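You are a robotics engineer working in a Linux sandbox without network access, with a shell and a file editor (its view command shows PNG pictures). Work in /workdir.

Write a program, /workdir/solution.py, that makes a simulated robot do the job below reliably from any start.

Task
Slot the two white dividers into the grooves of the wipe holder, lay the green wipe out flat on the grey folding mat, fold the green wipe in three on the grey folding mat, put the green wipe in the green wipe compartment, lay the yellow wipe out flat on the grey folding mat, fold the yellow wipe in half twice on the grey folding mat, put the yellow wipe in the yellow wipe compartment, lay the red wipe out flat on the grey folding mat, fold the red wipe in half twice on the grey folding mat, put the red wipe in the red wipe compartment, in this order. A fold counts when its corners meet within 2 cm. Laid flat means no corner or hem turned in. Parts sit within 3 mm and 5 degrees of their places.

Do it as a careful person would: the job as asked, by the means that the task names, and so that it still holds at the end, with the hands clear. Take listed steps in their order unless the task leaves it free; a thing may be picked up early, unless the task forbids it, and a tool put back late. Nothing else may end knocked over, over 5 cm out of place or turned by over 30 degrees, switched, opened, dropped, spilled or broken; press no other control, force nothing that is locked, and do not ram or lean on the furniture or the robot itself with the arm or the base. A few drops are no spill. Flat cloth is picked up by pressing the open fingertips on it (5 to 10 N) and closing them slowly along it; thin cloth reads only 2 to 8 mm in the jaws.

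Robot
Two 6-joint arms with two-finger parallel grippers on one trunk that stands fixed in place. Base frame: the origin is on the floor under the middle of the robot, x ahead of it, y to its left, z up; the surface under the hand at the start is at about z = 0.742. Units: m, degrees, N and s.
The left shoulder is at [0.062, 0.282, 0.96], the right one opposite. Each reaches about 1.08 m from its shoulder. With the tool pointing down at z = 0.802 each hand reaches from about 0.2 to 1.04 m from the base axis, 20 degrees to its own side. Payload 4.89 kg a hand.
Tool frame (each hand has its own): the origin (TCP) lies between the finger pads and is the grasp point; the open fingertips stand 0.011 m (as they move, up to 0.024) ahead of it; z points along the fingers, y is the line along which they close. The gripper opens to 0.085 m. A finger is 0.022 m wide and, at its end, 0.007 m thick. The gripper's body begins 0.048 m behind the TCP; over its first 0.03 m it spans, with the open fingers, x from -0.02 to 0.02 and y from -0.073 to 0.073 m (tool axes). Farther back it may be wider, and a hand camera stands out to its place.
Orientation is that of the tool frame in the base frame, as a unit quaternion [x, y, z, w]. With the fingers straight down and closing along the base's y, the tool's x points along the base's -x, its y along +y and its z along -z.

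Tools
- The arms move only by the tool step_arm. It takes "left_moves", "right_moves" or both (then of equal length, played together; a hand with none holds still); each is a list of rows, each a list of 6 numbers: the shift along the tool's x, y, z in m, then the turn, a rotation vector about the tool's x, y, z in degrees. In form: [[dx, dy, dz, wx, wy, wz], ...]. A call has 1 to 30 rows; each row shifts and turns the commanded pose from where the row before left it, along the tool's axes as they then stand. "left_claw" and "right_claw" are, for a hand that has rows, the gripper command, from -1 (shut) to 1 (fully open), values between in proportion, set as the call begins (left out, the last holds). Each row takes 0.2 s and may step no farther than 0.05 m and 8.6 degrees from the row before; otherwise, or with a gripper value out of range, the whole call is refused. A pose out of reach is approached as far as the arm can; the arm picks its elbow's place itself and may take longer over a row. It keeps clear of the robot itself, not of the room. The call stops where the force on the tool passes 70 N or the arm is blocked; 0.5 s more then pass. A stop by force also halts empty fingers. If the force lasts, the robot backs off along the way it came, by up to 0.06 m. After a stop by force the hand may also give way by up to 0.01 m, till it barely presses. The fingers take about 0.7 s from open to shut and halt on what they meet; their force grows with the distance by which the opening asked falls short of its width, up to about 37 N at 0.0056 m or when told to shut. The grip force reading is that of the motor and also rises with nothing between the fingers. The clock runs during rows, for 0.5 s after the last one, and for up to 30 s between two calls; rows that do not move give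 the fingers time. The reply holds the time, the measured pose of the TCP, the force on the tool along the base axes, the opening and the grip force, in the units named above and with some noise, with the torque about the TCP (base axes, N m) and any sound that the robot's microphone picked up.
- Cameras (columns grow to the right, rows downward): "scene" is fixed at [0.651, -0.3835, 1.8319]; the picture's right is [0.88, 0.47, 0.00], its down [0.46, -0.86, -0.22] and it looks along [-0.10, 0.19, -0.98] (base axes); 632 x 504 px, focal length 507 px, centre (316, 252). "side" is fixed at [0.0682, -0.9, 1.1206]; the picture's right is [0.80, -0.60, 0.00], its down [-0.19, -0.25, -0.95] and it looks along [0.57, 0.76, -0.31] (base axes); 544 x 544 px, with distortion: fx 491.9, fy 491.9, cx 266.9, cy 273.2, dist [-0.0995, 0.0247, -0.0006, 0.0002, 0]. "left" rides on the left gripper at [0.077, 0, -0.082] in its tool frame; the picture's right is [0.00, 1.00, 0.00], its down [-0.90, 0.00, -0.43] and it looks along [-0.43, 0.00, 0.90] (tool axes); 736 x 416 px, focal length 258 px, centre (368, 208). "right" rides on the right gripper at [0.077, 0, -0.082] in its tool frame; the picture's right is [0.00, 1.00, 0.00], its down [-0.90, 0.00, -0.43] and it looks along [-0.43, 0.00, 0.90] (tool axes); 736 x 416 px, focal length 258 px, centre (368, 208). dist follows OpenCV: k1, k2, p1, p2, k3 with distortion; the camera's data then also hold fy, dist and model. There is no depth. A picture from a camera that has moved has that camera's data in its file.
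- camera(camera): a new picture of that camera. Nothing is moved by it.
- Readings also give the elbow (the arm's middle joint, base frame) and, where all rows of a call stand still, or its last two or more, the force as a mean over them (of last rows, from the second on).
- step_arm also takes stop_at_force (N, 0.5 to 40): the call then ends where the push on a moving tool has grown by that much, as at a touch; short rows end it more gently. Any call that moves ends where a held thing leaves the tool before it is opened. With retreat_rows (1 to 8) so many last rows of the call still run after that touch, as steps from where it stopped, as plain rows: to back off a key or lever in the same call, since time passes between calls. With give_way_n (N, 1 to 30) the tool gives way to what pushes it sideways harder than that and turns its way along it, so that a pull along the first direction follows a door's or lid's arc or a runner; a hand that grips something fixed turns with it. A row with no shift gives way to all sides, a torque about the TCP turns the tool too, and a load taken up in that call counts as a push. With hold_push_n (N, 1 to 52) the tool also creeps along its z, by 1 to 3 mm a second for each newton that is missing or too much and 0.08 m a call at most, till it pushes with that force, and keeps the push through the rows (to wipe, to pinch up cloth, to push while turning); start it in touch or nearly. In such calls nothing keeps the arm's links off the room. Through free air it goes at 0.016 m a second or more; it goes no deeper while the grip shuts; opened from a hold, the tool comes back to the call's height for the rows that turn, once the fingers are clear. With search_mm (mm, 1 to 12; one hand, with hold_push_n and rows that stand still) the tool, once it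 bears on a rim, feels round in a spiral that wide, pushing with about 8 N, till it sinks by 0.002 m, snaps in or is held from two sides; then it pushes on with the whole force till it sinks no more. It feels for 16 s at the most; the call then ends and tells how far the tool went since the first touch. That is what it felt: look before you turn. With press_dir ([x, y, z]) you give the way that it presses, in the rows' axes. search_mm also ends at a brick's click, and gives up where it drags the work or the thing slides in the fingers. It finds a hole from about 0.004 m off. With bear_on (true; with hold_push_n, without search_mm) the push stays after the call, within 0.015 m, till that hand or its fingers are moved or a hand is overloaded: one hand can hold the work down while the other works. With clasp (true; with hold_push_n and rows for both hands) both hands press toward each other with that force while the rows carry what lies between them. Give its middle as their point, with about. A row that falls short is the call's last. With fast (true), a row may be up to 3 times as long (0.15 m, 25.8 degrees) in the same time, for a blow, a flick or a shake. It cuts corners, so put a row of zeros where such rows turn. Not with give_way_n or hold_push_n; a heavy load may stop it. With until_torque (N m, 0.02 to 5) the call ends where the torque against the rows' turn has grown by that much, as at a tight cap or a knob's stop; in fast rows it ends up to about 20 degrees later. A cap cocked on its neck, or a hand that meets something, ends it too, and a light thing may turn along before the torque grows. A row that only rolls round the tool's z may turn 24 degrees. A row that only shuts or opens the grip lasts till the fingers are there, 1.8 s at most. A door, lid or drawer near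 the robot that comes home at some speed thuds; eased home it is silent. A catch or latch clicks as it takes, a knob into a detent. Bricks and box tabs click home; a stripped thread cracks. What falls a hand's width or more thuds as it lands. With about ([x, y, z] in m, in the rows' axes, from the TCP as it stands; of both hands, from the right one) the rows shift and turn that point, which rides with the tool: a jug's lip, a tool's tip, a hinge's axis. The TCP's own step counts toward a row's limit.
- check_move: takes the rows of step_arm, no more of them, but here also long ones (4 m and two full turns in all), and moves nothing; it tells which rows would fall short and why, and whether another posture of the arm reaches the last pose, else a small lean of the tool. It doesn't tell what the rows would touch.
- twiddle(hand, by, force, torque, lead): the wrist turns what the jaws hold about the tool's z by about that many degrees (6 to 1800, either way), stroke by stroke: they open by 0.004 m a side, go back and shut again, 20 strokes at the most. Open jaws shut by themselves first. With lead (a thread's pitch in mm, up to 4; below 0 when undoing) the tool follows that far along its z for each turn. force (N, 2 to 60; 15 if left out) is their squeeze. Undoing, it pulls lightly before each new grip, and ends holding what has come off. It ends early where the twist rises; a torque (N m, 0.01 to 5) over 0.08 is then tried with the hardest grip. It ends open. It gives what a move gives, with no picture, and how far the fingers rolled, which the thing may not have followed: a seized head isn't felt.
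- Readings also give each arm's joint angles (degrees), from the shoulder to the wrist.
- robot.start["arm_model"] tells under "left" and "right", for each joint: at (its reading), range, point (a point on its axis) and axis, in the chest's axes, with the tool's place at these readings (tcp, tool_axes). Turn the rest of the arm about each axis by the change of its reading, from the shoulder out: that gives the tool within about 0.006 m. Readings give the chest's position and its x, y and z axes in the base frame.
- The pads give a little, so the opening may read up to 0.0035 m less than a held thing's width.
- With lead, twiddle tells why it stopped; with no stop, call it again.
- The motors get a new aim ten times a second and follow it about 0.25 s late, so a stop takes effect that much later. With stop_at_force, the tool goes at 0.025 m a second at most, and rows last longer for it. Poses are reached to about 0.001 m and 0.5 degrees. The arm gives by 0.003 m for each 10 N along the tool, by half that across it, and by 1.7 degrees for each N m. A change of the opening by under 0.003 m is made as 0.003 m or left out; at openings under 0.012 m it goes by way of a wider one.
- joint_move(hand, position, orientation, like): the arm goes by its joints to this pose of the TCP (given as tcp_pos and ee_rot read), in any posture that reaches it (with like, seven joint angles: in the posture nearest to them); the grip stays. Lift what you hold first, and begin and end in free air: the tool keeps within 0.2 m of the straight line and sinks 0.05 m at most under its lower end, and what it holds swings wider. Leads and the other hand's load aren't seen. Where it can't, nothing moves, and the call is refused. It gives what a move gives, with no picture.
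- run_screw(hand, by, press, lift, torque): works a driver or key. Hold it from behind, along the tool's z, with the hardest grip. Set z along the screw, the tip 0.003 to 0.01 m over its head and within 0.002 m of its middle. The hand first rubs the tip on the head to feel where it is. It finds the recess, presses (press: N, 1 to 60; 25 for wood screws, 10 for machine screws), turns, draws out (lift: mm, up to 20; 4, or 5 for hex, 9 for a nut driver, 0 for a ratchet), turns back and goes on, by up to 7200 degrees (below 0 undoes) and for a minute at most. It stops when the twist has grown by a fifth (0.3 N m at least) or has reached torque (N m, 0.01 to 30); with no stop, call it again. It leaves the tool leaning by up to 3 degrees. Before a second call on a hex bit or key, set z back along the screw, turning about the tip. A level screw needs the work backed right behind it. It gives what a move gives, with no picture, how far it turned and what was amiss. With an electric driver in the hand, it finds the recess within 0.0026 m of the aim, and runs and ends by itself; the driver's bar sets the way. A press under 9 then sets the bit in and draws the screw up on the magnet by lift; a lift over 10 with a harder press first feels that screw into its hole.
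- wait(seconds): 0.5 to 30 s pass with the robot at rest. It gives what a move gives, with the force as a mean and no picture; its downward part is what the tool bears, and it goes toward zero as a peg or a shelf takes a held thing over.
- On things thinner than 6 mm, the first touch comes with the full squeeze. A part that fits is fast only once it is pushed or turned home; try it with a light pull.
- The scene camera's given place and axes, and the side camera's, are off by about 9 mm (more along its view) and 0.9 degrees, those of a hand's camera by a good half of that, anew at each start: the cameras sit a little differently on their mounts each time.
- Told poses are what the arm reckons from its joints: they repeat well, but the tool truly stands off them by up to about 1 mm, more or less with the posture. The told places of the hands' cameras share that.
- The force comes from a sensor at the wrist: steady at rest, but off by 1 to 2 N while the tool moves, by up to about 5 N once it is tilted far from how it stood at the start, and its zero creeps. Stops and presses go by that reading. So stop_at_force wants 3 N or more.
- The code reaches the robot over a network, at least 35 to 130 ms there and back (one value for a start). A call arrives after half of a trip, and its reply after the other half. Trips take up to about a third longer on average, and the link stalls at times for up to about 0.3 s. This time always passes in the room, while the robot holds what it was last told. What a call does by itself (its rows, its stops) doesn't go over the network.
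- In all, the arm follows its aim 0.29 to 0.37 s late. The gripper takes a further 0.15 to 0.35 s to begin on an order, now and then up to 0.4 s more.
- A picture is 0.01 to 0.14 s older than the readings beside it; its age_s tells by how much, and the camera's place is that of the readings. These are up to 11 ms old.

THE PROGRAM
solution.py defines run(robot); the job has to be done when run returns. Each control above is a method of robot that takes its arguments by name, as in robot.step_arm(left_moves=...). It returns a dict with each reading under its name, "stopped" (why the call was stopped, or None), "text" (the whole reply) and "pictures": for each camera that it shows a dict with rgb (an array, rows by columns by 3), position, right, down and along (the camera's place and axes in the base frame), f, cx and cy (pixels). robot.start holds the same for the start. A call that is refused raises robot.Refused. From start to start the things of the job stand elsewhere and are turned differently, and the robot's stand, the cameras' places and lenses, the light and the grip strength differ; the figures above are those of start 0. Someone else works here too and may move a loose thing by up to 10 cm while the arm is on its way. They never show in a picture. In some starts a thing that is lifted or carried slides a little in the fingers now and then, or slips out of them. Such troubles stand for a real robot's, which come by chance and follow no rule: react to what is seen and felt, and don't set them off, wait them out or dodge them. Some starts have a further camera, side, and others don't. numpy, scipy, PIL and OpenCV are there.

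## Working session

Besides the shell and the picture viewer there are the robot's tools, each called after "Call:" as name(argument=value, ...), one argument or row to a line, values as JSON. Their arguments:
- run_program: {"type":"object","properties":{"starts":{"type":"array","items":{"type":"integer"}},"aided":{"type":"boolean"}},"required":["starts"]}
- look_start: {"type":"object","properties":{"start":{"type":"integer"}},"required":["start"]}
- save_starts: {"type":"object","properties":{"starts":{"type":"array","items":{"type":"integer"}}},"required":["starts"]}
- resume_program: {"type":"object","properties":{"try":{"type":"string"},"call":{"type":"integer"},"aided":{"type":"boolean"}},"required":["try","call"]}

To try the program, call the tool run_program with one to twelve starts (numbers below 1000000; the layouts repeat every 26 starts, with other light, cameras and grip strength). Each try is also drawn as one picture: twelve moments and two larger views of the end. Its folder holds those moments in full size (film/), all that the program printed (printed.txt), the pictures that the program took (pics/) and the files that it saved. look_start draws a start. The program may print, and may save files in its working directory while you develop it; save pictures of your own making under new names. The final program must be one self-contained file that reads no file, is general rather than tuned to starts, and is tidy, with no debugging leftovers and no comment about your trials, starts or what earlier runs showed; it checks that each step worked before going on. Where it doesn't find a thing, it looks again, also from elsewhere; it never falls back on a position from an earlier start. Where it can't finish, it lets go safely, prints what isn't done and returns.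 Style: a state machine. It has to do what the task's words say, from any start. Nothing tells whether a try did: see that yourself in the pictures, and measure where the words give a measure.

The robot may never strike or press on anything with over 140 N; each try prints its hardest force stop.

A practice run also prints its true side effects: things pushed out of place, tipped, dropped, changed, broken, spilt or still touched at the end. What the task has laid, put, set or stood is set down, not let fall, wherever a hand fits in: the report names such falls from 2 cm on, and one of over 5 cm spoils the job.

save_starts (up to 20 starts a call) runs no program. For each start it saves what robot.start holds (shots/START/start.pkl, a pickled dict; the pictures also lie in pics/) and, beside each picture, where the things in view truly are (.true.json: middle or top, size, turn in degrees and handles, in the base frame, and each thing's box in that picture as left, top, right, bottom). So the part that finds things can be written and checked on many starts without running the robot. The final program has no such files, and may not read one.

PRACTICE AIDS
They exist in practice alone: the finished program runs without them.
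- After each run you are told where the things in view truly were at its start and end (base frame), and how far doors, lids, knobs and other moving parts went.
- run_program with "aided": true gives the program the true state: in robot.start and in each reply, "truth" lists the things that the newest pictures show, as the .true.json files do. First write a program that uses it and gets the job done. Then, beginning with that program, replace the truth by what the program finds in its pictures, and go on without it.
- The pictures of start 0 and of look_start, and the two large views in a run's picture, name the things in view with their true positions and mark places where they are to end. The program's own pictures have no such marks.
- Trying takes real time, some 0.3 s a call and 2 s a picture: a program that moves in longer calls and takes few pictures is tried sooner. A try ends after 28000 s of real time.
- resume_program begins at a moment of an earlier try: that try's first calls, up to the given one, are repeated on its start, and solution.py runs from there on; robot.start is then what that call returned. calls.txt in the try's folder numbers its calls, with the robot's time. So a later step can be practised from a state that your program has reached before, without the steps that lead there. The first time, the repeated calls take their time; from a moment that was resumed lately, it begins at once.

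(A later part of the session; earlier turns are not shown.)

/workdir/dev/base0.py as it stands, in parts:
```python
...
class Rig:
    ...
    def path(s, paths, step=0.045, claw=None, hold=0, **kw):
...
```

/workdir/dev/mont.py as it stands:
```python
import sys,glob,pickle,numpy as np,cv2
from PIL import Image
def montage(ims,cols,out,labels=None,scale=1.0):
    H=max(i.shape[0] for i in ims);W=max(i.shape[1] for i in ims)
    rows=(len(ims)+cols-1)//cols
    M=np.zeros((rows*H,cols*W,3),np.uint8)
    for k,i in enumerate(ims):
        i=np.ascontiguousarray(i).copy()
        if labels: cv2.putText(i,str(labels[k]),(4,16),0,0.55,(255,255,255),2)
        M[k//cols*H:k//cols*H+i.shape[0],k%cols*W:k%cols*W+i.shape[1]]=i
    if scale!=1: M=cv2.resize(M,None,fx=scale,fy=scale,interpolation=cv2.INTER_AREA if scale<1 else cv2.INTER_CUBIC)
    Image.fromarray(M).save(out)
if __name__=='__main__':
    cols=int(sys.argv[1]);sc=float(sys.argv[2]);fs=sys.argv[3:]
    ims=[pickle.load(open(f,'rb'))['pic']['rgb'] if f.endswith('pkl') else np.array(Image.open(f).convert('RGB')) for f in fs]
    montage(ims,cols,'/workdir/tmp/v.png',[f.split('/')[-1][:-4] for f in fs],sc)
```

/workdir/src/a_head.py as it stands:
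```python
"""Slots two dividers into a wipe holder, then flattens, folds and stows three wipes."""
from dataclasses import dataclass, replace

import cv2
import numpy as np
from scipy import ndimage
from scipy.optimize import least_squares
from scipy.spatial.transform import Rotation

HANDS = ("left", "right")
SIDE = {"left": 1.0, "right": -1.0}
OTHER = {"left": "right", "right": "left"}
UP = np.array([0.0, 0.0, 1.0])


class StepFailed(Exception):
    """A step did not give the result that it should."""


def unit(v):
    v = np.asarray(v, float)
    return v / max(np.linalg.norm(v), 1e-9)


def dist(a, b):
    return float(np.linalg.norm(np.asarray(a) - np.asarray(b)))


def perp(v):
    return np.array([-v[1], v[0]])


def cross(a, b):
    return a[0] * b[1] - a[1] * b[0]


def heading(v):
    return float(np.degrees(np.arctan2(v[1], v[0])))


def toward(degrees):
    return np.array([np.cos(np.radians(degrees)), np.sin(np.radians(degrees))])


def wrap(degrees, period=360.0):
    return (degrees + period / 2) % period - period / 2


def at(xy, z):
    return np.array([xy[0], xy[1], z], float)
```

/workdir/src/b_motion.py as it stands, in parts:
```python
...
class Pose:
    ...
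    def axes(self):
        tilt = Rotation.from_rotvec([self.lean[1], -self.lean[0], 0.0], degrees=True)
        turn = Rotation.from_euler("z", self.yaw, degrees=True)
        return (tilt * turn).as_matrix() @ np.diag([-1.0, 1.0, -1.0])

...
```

```bash
cd /workdir; for R in $(ls -d runs/* | tail -3); do echo $R; stat -c '%w %y' $R/log.txt; cut -c1-260 $R/log.txt; done; python3 dev/mont.py 5 0.55 $(for R in $(ls -d runs/* | tail -3); do ls $R/shot*.pkl; done)
```

```text
runs/005_start0
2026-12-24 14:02:29.276423684 +0000 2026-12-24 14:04:04.539880072 +0000
[    1]   t=1.1 (1.1s, real 1.0) r [0.4379, -0.3847, 1.0292] e1 F[0.5, 0.3, 0.5] o0.0853 {'fast': True}  
[    4]   t=2.7 (1.6s, real 2.4) l [0.7633, 0.1538, 0.8053] e1 F[0.3, -0.5, 0.3] o0.0304 {'fast': True}  
[    6]   t=3.6 (0.9s, real 2.6) l [0.7631, 0.1544, 0.7732] e1 F[0.1, -0.6, 0.2] o0.0304   
[   10]   t=4.9 (1.3s, real 4.0) l [0.7635, 0.1545, 0.7678] e5 F[-0.5, -0.2, 6.3] o0.0304 {'hold_push_n': 7}  
[   29]   t=11.0 (6.1s, real 19.0) l [0.7637, 0.1536, 0.7679] e1 F[-0.6, -0.4, 8.2] o0.0029 {'hold_push_n': 7}  
[   40]   t=15.2 (4.2s, real 10.5) l [0.4694, -0.0748, 1.2004] e2 F[0.6, -0.1, -0.2] o0.0023   
[   44] hang green wipe open 0.15 top 1.187 sides [0.223, 0.248, 0.141, 0.2] [[-0.079, 0.011, 0.224], [-0.058, -0.065, 0.433], [-0.01, -0.085, 0.191], [-0.084, -0.125, 0.078]] {}
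[   54]   t=20.7 (3.9s, real 10.3) l [0.6647, 0.1226, 0.7705] e1 F[0.1, -0.8, 0.5] o0.0029   
[   58]   t=22.0 (1.3s, real 3.5) l [0.6647, 0.1228, 0.7701] e1 F[0.1, -0.6, 0.0] o0.0296   
[   60]   t=23.1 (1.1s, real 2.2) l [0.6648, 0.1229, 0.8503] e1 F[0.0, -0.3, -0.2] o0.0296   
[   61]   t=25.0 (1.9s, real 1.4) l [0.525, -0.0048, 1.1104] e1 F[0.5, -0.2, -0.1] o0.0848 r [0.4381, -0.3851, 1.0295] e1 F[0.1, 0.1, 0.1] o0.0853 {'fast': True}  
[   62] lay1 green wipe open 0.42 top 0.779 sides [0.212, 0.162, 0.222, 0.203] [[-0.029, 0.011, 0.001], [0.141, 0.137, 0.001], [0.018, 0.031, 0.001], [-0.005, -0.19, 0.01]] {}
[   64]   t=26.7 (1.7s, real 1.9) l [0.5369, -0.1804, 0.8051] e0 F[0.7, -0.3, 0.4] o0.0304 {'fast': True}  
[   65]   t=27.6 (0.9s, real 1.1) l [0.5372, -0.1847, 0.7857] e13 F[1.6, 0.2, 4.9] o0.0341   
[   71]   t=29.5 (1.9s, real 5.5) l [0.538, -0.1797, 0.7779] e9 F[0.3, 3.1, 7.4] o0.0328 {'hold_push_n': 7}  
[   78]   t=32.4 (2.9s, real 7.6) l [0.5369, -0.1807, 0.7681] e8 F[-1.2, 1.5, 6.7] o0.0 {'hold_push_n': 7}  
[   82]   t=35.7 (3.3s, real 3.0) l [0.4668, -0.0753, 1.1985] e2 F[0.7, -0.3, -0.2] o0.0   
[   84] hang green wipe open 0.42 top 0.778 sides [0.211, 0.162, 0.225, 0.208] [[-0.029, 0.012, 0.001], [0.141, 0.137, 0.001], [0.018, 0.032, 0.001], [0.007, -0.193, 0.0]] {}
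[   87]   t=41.2 (3.9s, real 2.9) l [0.6677, 0.123, 0.7727] e3 F[0.2, -0.7, 0.2] o0.0   
[   92]   t=42.7 (1.5s, real 4.3) l [0.6677, 0.1232, 0.7724] e0 F[-0.1, -0.1, 0.4] o0.0299   
[   94]   t=43.8 (1.1s, real 2.1) l [0.6673, 0.1232, 0.8527] e0 F[0.3, -0.2, -0.2] o0.0299   
[   96]   t=45.8 (2.0s, real 1.9) l [0.5234, -0.0045, 1.1105] e2 F[0.5, -0.4, 0.1] o0.0853 r [0.4381, -0.3851, 1.0298] e0 F[0.0, 0.2, 0.6] o0.0853 {'fast': True}  
[   96] lay2 green wipe open 0.42 top 0.779 sides [0.212, 0.163, 0.225, 0.208] [[-0.029, 0.012, 0.001], [0.147, 0.131, 0.002], [0.018, 0.032, 0.001], [0.007, -0.193, 0.0]] {}
runs/005_start1
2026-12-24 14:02:31.438210700 +0000 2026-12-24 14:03:50.885688495 +0000
[    1]   t=1.3 (1.3s, real 1.2) r [0.4375, -0.3848, 1.0304] e1 F[-0.2, 0.4, 0.4] o0.0851 {'fast': True}  
[    5]   t=3.4 (2.1s, real 3.7) l [0.515, 0.2187, 0.8048] e0 F[0.0, -0.7, 0.3] o0.03 {'fast': True}  
[    8]   t=4.3 (0.9s, real 3.3) l [0.5153, 0.2186, 0.773] e0 F[0.4, -0.1, 0.5] o0.03   
[   12]   t=5.7 (1.4s, real 4.1) l [0.5153, 0.2187, 0.7678] e5 F[0.0, 0.0, 4.4] o0.0304 {'hold_push_n': 7}  
[   18]   t=7.0 (1.3s, real 5.6) l [0.5153, 0.2189, 0.7681] e1 F[-0.8, 1.0, 4.3] o0.0   
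[   24]   t=12.0 (5.0s, real 6.3) l [0.4667, -0.0727, 1.2008] e3 F[0.0, -0.4, -0.6] o0.0   
[   27] hang yellow wipe open 0.32 top 0.787 sides [0.092, 0.211, 0.101, 0.145] [[-0.078, 0.268, 0.0], [-0.034, 0.188, 0.007], [0.012, 0.394, 0.0], [-0.087, 0.413, 0.001]] {}
[   30]   t=18.7 (5.1s, real 3.9) l [0.6678, 0.1231, 0.7733] e4 F[1.0, -1.0, -0.3] o0.0   
[   32]   t=20.0 (1.3s, real 1.2) l [0.6678, 0.123, 0.7733] e0 F[0.8, -0.6, -0.3] o0.03   
[   33]   t=21.1 (1.1s, real 0.9) l [0.6676, 0.1228, 0.8533] e0 F[0.3, -0.7, 0.1] o0.03   
[   34]   t=23.1 (2.0s, real 1.1) l [0.525, -0.0057, 1.1111] e1 F[0.4, 0.4, -0.6] o0.0851 r [0.4379, -0.385, 1.03] e0 F[-0.2, 0.1, -0.2] o0.0851 {'fast': True}  
[   35] lay1 yellow wipe open 0.32 top 0.787 sides [0.092, 0.211, 0.101, 0.145] [[-0.078, 0.268, 0.0], [-0.034, 0.188, 0.007], [0.012, 0.394, 0.0], [-0.087, 0.413, 0.001]] {}
[   36]   t=25.1 (2.0s, real 1.3) l [0.5007, 0.1978, 0.8059] e1 F[0.4, -0.2, -0.1] o0.03 {'fast': True}  
[   38]   t=26.0 (0.9s, real 2.1) l [0.5016, 0.1972, 0.7731] e1 F[0.2, 0.0, 0.5] o0.03   
[   41]   t=27.3 (1.3s, real 2.9) l [0.5017, 0.1973, 0.768] e5 F[0.4, 0.0, 4.3] o0.03 {'hold_push_n': 7}  
[   45]   t=28.8 (1.5s, real 4.2) l [0.5016, 0.197, 0.7691] e2 F[1.3, -1.7, 5.2] o0.0025   
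[   57]   t=32.8 (4.0s, real 10.6) l [0.4677, -0.0769, 1.1964] e4 F[0.6, 0.0, -1.0] o0.0025   
[   63] hang yellow wipe open 0.16 top 1.181 sides [0.239, 0.239, 0.13, 0.155] [[-0.045, -0.022, 0.204], [-0.073, -0.073, 0.436], [-0.074, -0.096, 0.198], [-0.126, -0.071, 0.081]] {}
[   72]   t=38.4 (4.0s, real 9.5) l [0.6651, 0.1225, 0.7726] e2 F[-2.8, -2.4, 5.3] o0.0025   
[   77]   t=40.7 (2.3s, real 4.4) l [0.6649, 0.1221, 0.7737] e1 F[0.5, -0.5, -0.3] o0.0304   
[   79]   t=41.8 (1.1s, real 1.8) l [0.6655, 0.1227, 0.851] e2 F[0.2, 0.5, -1.1] o0.0304   
[   80]   t=43.7 (1.9s, real 1.1) l [0.5253, -0.0048, 1.111] e0 F[1.2, 0.4, -0.5] o0.0851 r [0.4384, -0.3853, 1.03] e0 F[-0.1, 0.4, 0.0] o0.0851 {'fast': True}  
[   81] lay2 yellow wipe open 0.43 top 0.795 sides [0.208, 0.231, 0.12, 0.151] [[0.021, -0.025, 0.001], [0.141, 0.145, 0.014], [-0.012, -0.028, 0.026], [-0.123, -0.069, 0.006]] {}
runs/005_start2
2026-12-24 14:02:41.444602287 +0000 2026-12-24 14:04:24.885720604 +0000
[    2]   t=1.9 (1.9s, real 1.9) r [0.4379, -0.4845, 1.03] e1 F[0.7, 0.2, 0.0] o0.0851 {'fast': True}  
[    5]   t=3.9 (2.0s, real 2.7) l [0.6625, 0.2355, 0.8057] e1 F[0.3, -0.2, 0.5] o0.0299 {'fast': True}  
[    8]   t=5.0 (1.1s, real 3.5) l [0.6624, 0.2355, 0.7731] e1 F[0.2, 0.0, 1.4] o0.0299   
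[   12]   t=6.4 (1.4s, real 4.3) l [0.6622, 0.2357, 0.7702] e3 F[0.1, 0.2, 2.3] o0.0299 {'hold_push_n': 7}  
[   28]   t=12.6 (6.2s, real 16.1) l [0.662, 0.2354, 0.768] e2 F[-1.1, 0.6, 7.8] o0.0028 {'hold_push_n': 7}  
[   40]   t=17.4 (4.8s, real 11.2) l [0.4687, -0.1758, 1.1991] e2 F[-0.4, -0.6, 0.2] o0.0028   
[   45] hang red wipe open 0.14 top 1.186 sides [0.218, 0.233, 0.161, 0.137] [[-0.038, -0.102, 0.219], [-0.082, -0.07, 0.43], [-0.132, -0.005, 0.212], [-0.071, -0.086, 0.087]] {}
[   59]   t=23.1 (4.1s, real 14.0) l [0.666, 0.0216, 0.7723] e2 F[0.8, -1.9, 2.3] o0.0037   
[   63]   t=24.6 (1.5s, real 4.3) l [0.6657, 0.0216, 0.7709] e1 F[0.2, -0.6, 0.6] o0.0304   
[   65]   t=25.8 (1.2s, real 2.2) l [0.6658, 0.022, 0.8504] e1 F[0.0, 0.0, -0.2] o0.0304   
[   66]   t=27.4 (1.6s, real 1.1) l [0.5246, -0.1045, 1.1118] e1 F[-0.4, 0.1, 0.0] o0.0851 r [0.4378, -0.4845, 1.0301] e1 F[-0.1, 0.4, -0.4] o0.0851 {'fast': True}  
[   67] lay1 red wipe open 0.44 top 0.775 sides [0.218, 0.173, 0.169, 0.119] [[0.032, -0.088, 0.001], [0.112, 0.114, 0.02], [-0.035, 0.025, 0.002], [-0.075, -0.139, 0.001]] {}
[   70]   t=29.5 (2.1s, real 2.3) l [0.4696, -0.2305, 0.8057] e2 F[-0.1, -0.2, 0.3] o0.0297 {'fast': True}  
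[   71]   t=30.6 (1.1s, real 1.7) l [0.4721, -0.2312, 0.7726] e1 F[-0.2, 0.0, 0.6] o0.0297   
[   74]   t=32.0 (1.4s, real 3.1) l [0.472, -0.2314, 0.7662] e7 F[-0.9, -0.3, 3.8] o0.0299 {'hold_push_n': 7}  
[   78]   t=34.1 (2.1s, real 3.7) l [0.4729, -0.2306, 0.7668] e2 F[1.5, 2.6, 6.6] o0.0023 {'hold_push_n': 7}  
[   85]   t=37.4 (3.3s, real 6.4) l [0.4679, -0.1756, 1.1978] e2 F[-0.1, -0.5, 0.2] o0.0023   
[   89] hang red wipe open 0.15 top 1.185 sides [0.135, 0.122, 0.238, 0.239] [[-0.047, -0.026, 0.199], [-0.065, -0.098, 0.086], [-0.082, -0.129, 0.203], [-0.07, -0.071, 0.433]] {}
[   98]   t=43.2 (4.1s, real 9.0) l [0.6656, 0.0238, 0.7723] e2 F[-0.6, -0.7, 0.2] o0.0023   
[  101]   t=44.6 (1.4s, real 2.9) l [0.6655, 0.0238, 0.7722] e0 F[-0.3, -0.6, 0.2] o0.0304   
[  103]   t=45.8 (1.2s, real 1.9) l [0.6659, 0.0241, 0.8525] e0 F[0.3, -0.5, 0.1] o0.0304   
[  105]   t=47.9 (2.1s, real 1.4) l [0.5265, -0.1061, 1.111] e2 F[-0.2, -0.4, 0.8] o0.0849 r [0.438, -0.4843, 1.0301] e1 F[0.0, 0.3, 0.1] o0.0851 {'fast': True}  
[  105] lay2 red wipe open 0.41 top 0.777 sides [0.128, 0.117, 0.249, 0.2] [[-0.027, 0.001, 0.001], [-0.078, -0.116, 0.001], [0.038, -0.103, 0.009], [0.126, 0.13, 0.013]] {}
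```

View /workdir/tmp/v.png

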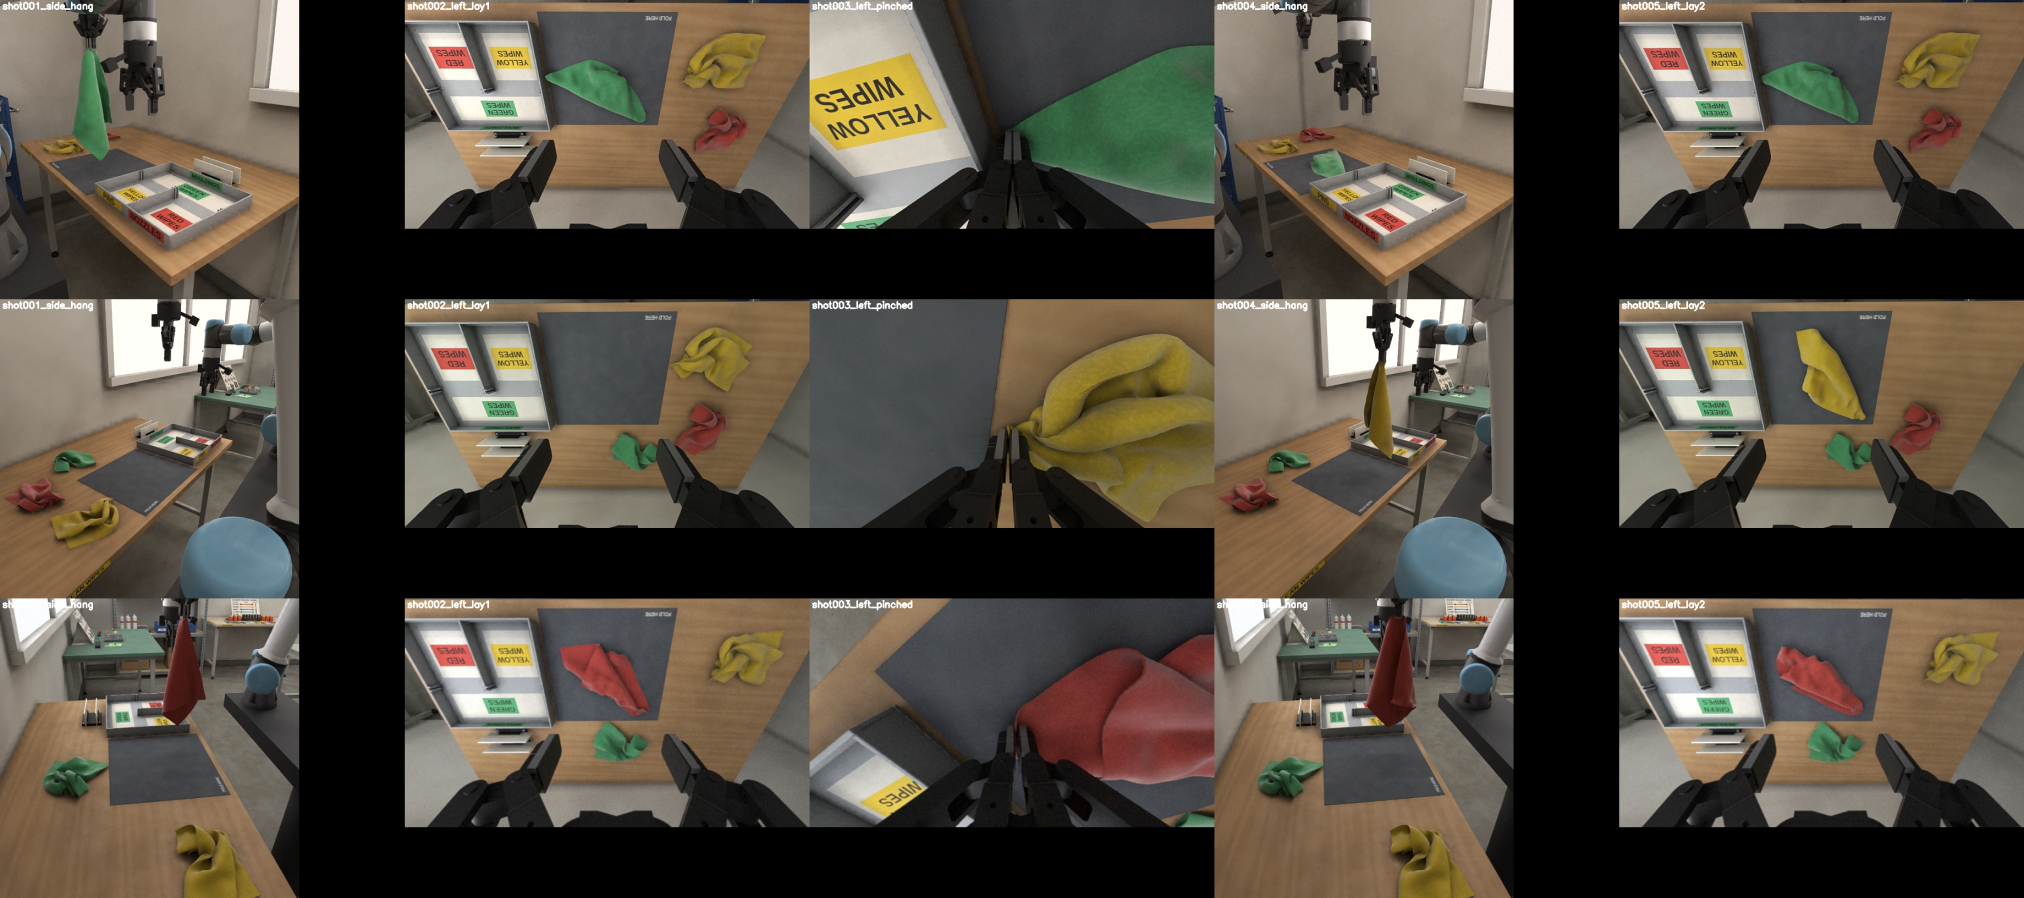

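```bash
cd /workdir; cat > src/c_camera.py <<'E'

# ---------------------------------------------------------------- cameras

MAT_Z = 0.741
CELL = 0.001                # metres per pixel of a top view
FINGER_SHADE = np.array([(0, 416), (0, 400), (175, 325), (250, 247), (292, 247), (292, 300), (262, 380),
                         (474, 380), (444, 300), (444, 247), (492, 247), (565, 325), (736, 400), (736, 416)])


class View:
    """A picture with its camera; `error` is the camera's shift and turn on its mount, in its own axes."""

    def __init__(self, name, picture, error):
        self.name, self.picture, self.rgb = name, picture, np.asarray(picture["rgb"])
        told = np.column_stack([picture[k] for k in ("right", "down", "along")])
        self.axes = told @ Rotation.from_rotvec(error[3:]).as_matrix()
        self.position = np.asarray(picture["position"]) + told @ error[:3]
        self.centre = np.array([picture["cx"], picture["cy"]]) - 0.5
        self.focal = picture["f"]

    def with_error(self, error):
        return View(self.name, self.picture, error)

    def project(self, points):
        local = (np.asarray(points) - self.position) @ self.axes
        return self.centre + self.focal * local[..., :2] / np.maximum(local[..., 2:], 1e-3)

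    def rays(self, pixels):
        flat = (np.asarray(pixels, float) - self.centre) / self.focal
        return np.concatenate([flat, np.ones_like(flat[..., :1])], axis=-1) @ self.axes.T

    def on_plane(self, pixels, z):
        rays = self.rays(pixels)
        return self.position + rays * (np.asarray(z)[..., None] - self.position[2]) / rays[..., 2:]

    def clear(self):
        """1 where the picture shows the room, 0 where the hand's own open fingers are."""
        mask = np.ones(self.rgb.shape[:2], np.float32)
        if self.name in HANDS:
            cv2.fillPoly(mask, [FINGER_SHADE.astype(np.int32)], 0.0)
        return mask

    def sample(self, image, points):
        pixels = self.project(points).astype(np.float32)
        return cv2.remap(np.asarray(image, np.float32), pixels[..., 0], pixels[..., 1], cv2.INTER_LINEAR)


@dataclass(frozen=True)
class Frame:
    """A place and a turn (degrees) on the table."""
    origin: np.ndarray
    turn: float = 0.0

    def direction(self, local):
        local = np.asarray(local, float)
        return local[..., :1] * toward(self.turn) + local[..., 1:2] * toward(self.turn + 90)

    def place(self, local):
        return self.origin + self.direction(local)

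    def local(self, points):
        shift = np.asarray(points)[..., :2] - self.origin
        return np.stack([shift @ toward(self.turn), shift @ toward(self.turn + 90)], axis=-1)


class TopView:
    """A picture redrawn as seen from straight above; columns run along x and rows along y."""

    def __init__(self, view, middle, half, z=MAT_Z, cell=CELL):
        self.view, self.cell = view, cell
        self.corner = np.asarray(middle, float)[:2] - half
        steps = np.arange(int(2 * half / cell)) * cell
        x, y = np.meshgrid(self.corner[0] + steps, self.corner[1] + steps)
        self.grid = np.dstack([x, y, np.full_like(x, z)])
        self.rgb = view.sample(view.rgb, self.grid)
        self.seen = view.sample(view.clear(), self.grid) > 0.99

    def to_table(self, pixels):
        return self.corner + np.asarray(pixels, float) * self.cell

    def to_pixels(self, points):
        return (np.asarray(points)[..., :2] - self.corner) / self.cell

    def covered_by(self, frame, half_size):
        return np.all(np.abs(frame.local(self.grid)) <= half_size, axis=-1)


def lifted(points, z):
    points = np.asarray(points, float)
    return np.concatenate([points, np.full_like(points[..., :1], z)], axis=-1)


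def rectangle(middle, half_size):
    return np.asarray(middle) + np.array([(-1, -1), (1, -1), (1, 1), (-1, 1)]) * np.asarray(half_size)


def find_edges(view, image, points, outward, z, reach, contrast):
    """Looks along `outward` from each point for a rise of the image; gives the pixels and which were found."""
    steps = np.linspace(-reach, reach, 2 * int(reach / 0.0004) + 1)
    lines = lifted(points[:, None] + outward[:, None] * steps[:, None], z)
    profile = view.sample(image, lines)
    slope = ndimage.gaussian_filter1d(profile, 2.5, axis=1, order=1, mode="nearest")
    best = np.clip(slope.argmax(axis=1), 1, len(steps) - 2)
    rows = np.arange(len(points))
    before, peak, after = (slope[rows, best + k] for k in (-1, 0, 1))
    offset = steps[best] + (steps[1] - steps[0]) * 0.5 * (after - before) / np.maximum(2 * peak - before - after, 1e-6)
    rise = profile[rows, np.minimum(best + 6, len(steps) - 1)] - profile[rows, np.maximum(best - 6, 0)]
    found = (view.sample(view.clear(), lines).min(axis=1) > 0.99) & (rise > contrast) & (np.abs(offset) < reach)
    return view.project(lifted(points + outward * offset[:, None], z)), found

E
cat > tmp/geo.py <<'E'
exec(open('src/a_head.py').read()); exec(open('src/c_camera.py').read())
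import pickle,glob
from PIL import Image
fs=sorted(glob.glob('runs/003_start0/shot*right*.pkl'))
V=[View('right',pickle.load(open(f,'rb'))['pic'],np.zeros(6)) for f in fs]
tv=TopView(V[0],[0.553,-0.373],0.2,0.744,0.0004)
Image.fromarray(tv.rgb.astype(np.uint8)).save('tmp/v.png')
E
python3 tmp/geo.py
```

```text
(no output)
```

View /workdir/tmp/v.png

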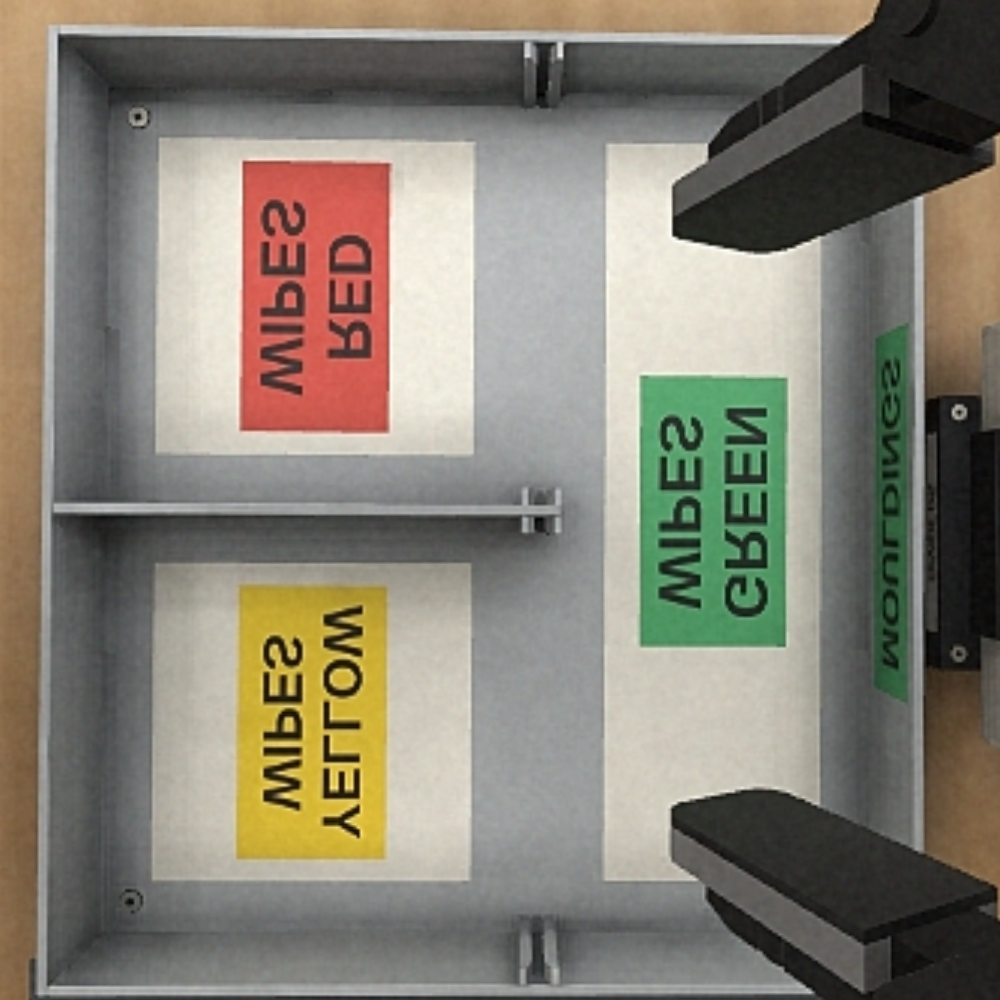

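```bash
cd /workdir; cat >> tmp/geo.py <<'E'
rects={'red':[0.482,-0.459,0.03,0.055],'yellow':[0.482,-0.287,0.03,0.055],'green':[0.644,-0.373,0.03,0.055]}
names=list(rects)
x=np.r_[np.zeros(6),np.concatenate([rects[n] for n in names]),0.744,258]
def sides(r):
    for ax in (0,1):
        for sg in (-1,1):
            t=np.linspace(-0.85,0.85,12); P=np.zeros((12,2)); P[:,ax]=r[ax]+sg*r[2+ax]; P[:,1-ax]=r[1-ax]+t*r[3-ax]
            n=np.zeros((12,2)); n[:,ax]=sg
            yield ax,sg,P,n
for reach in (0.008,0.004,0.003):
    obs=[]
    for vi,v0 in enumerate(V):
        v=v0.with_error(x[:6]); img=v.rgb.min(axis=2)
        for k,n in enumerate(names):
            for ax,sg,P,N in sides(x[6+4*k:10+4*k]):
                px,ok=find_edges(v,img,P,N,x[18],reach,40)
                if ok.any(): obs.append((vi,k,ax,sg,px[ok]))
    def res(x):
        W=[v.with_error(x[:6]) for v in V]
        for w in W: w.focal=x[19]
        o=[(W[vi].on_plane(px,x[18])[:,ax]-x[6+4*k+ax]-sg*x[8+4*k+ax])/0.0003 for vi,k,ax,sg,px in obs]
        return np.r_[np.concatenate(o),x[:3]/0.003,x[3:6]/0.006,(x[18]-0.7445)/0.002,(x[19]-258)/2]
    r=least_squares(res,x,loss='cauchy',x_scale=np.r_[np.ones(19)*1e-3,1]); x=r.x
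    np.set_printoptions(precision=4,suppress=True)
    print(len(r.fun),np.median(abs(r.fun))*0.3,x[:3]*1000,np.degrees(x[3:6]),x[18:]); print(x[6:18].reshape(3,4))
W=[v.with_error(x[:6]) for v in V]
pickle.dump(x,open('tmp/cal0.pkl','wb'))
from dev.mont import montage
ims=[];lab=[]
for z in (0.790,0.794):
  for vi in (1,3,4,5):
    for c in ([0.573,-0.373],[0.573,-0.205]):
        tv=TopView(W[vi],c,0.02,z,0.0002); im=tv.rgb.astype(np.uint8); im[100,::4]=(255,0,0); im[::4,100]=(255,0,0); ims.append(im); lab.append(f'{vi} {z}')
montage(ims,8,'tmp/v.png',lab)
E
PYTHONPATH=. python3 tmp/geo.py
```

```text
Traceback (most recent call last):
  File "/workdir/tmp/geo.py", line 1, in <module>
    exec(open('src/a_head.py').read()); exec(open('src/c_camera.py').read())
    ~~~~^^^^^^^^^^^^^^^^^^^^^^^^^^^^^^
  File "<string>", line 4, in <module>
ModuleNotFoundError: No module named 'cv2'
```

View /workdir/tmp/v.png

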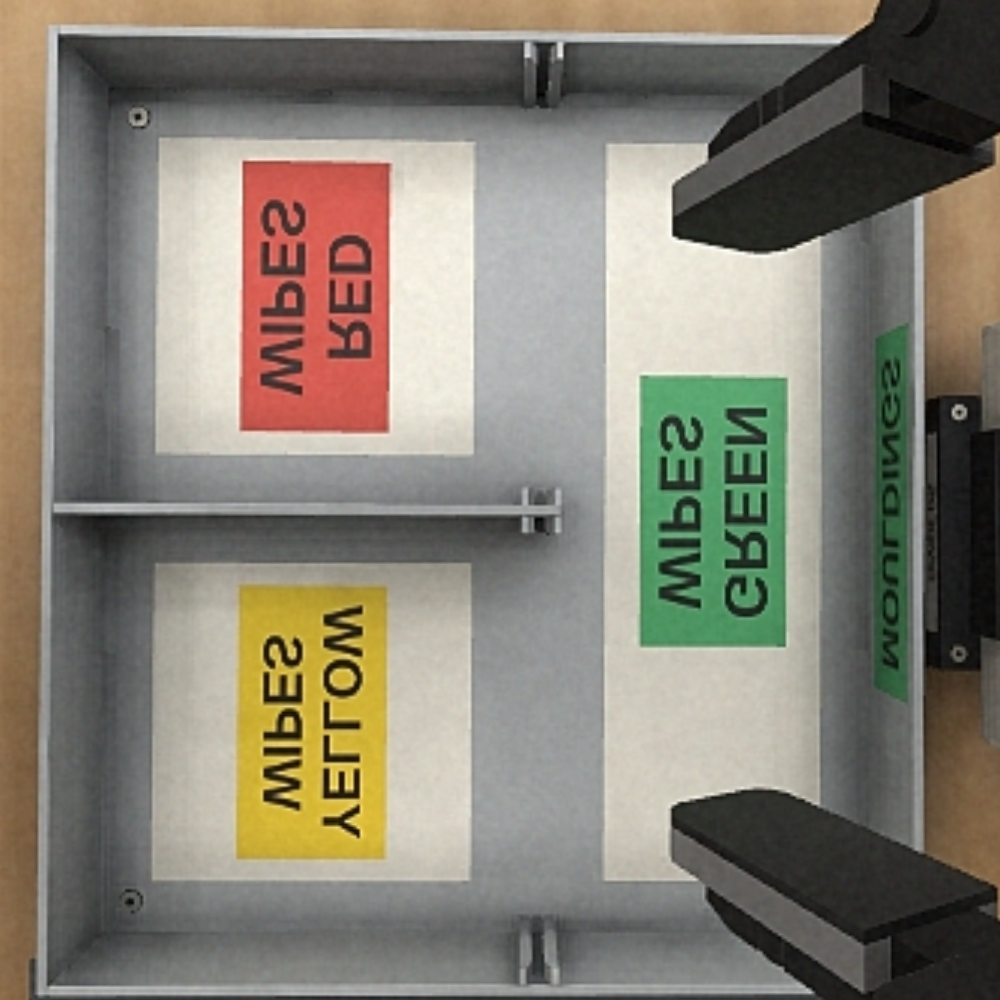

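```bash
cd /workdir; sed -i 's/^from dev.mont import montage/import sys; sys.path.insert(0,"dev"); from mont import montage/' tmp/geo.py; python3 tmp/geo.py
```

```text
607 0.09033636589494966 [-1.5617  0.898  -4.3747] [-0.5434 -0.4579  0.2995] [  0.7455 256.4513]
[[ 0.4811 -0.4594  0.03    0.055 ]
 [ 0.481  -0.287   0.03    0.055 ]
 [ 0.6433 -0.3731  0.0298  0.0549]]
638 0.08763397539034852 [-1.5033  0.7373 -4.328 ] [-0.5655 -0.4704  0.2887] [  0.7452 256.5963]
[[ 0.4811 -0.4594  0.03    0.055 ]
 [ 0.4809 -0.287   0.03    0.055 ]
 [ 0.6433 -0.3731  0.0299  0.0549]]
645 0.08619519638513111 [-1.4611  0.7869 -4.375 ] [-0.5539 -0.4801  0.2904] [  0.7452 256.6303]
[[ 0.4811 -0.4594  0.03    0.055 ]
 [ 0.4809 -0.287   0.03    0.055 ]
 [ 0.6433 -0.3731  0.0299  0.0549]]
```

View /workdir/tmp/v.png

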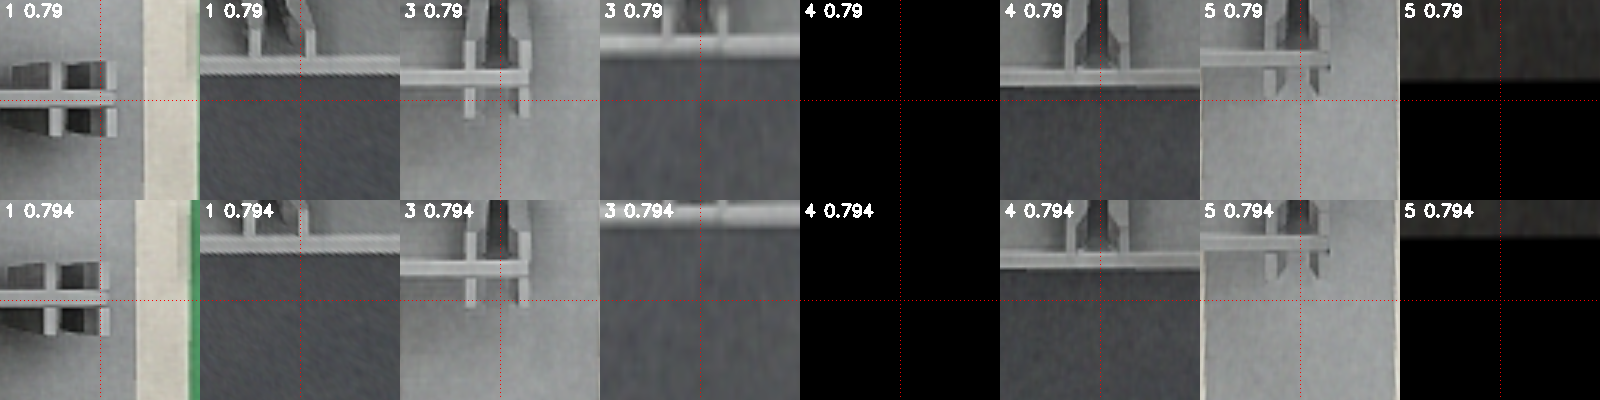

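```bash
cd /workdir; cat > tmp/geo2.py <<'E'
exec(open('src/a_head.py').read()); exec(open('src/c_camera.py').read())
import pickle,glob,sys; sys.path.insert(0,"dev"); from mont import montage
x=pickle.load(open('tmp/cal0.pkl','rb'))
fs=sorted(glob.glob('runs/003_start0/shot*right*.pkl'))
W=[View('right',pickle.load(open(f,'rb'))['pic'],x[:6]) for f in fs]
for w in W: w.focal=x[19]
ims=[];lab=[]
for z in (0.780,0.783):
    for vi,c in ((0,[0.572,-0.373]),(1,[0.572,-0.373]),(3,[0.572,-0.373]),(5,[0.572,-0.373]),(1,[0.572,-0.203]),(4,[0.572,-0.203]),(1,[0.572,-0.543])):
        tv=TopView(W[vi],c,0.015,z,0.000125); im=tv.rgb.astype(np.uint8); im[120,::4]=(255,0,0); im[::4,120]=(255,0,0); ims.append(im); lab.append(f'{vi} {z}')
for z in (0.808,):
    for vi,c in ((2,[0.751,-0.447]),(2,[0.751,-0.283]),(6,[0.751,-0.447]),(6,[0.751,-0.283]),(6,[0.795,-0.447]),(6,[0.795,-0.283]),(1,[0.751,-0.283])):
        tv=TopView(W[vi],c,0.015,z,0.000125); im=tv.rgb.astype(np.uint8); im[120,::4]=(255,0,0); im[::4,120]=(255,0,0); ims.append(im); lab.append(f'{vi} {z}')
montage(ims,7,'tmp/v.png',lab)
E
python3 tmp/geo2.py
```

```text
(no output)
```

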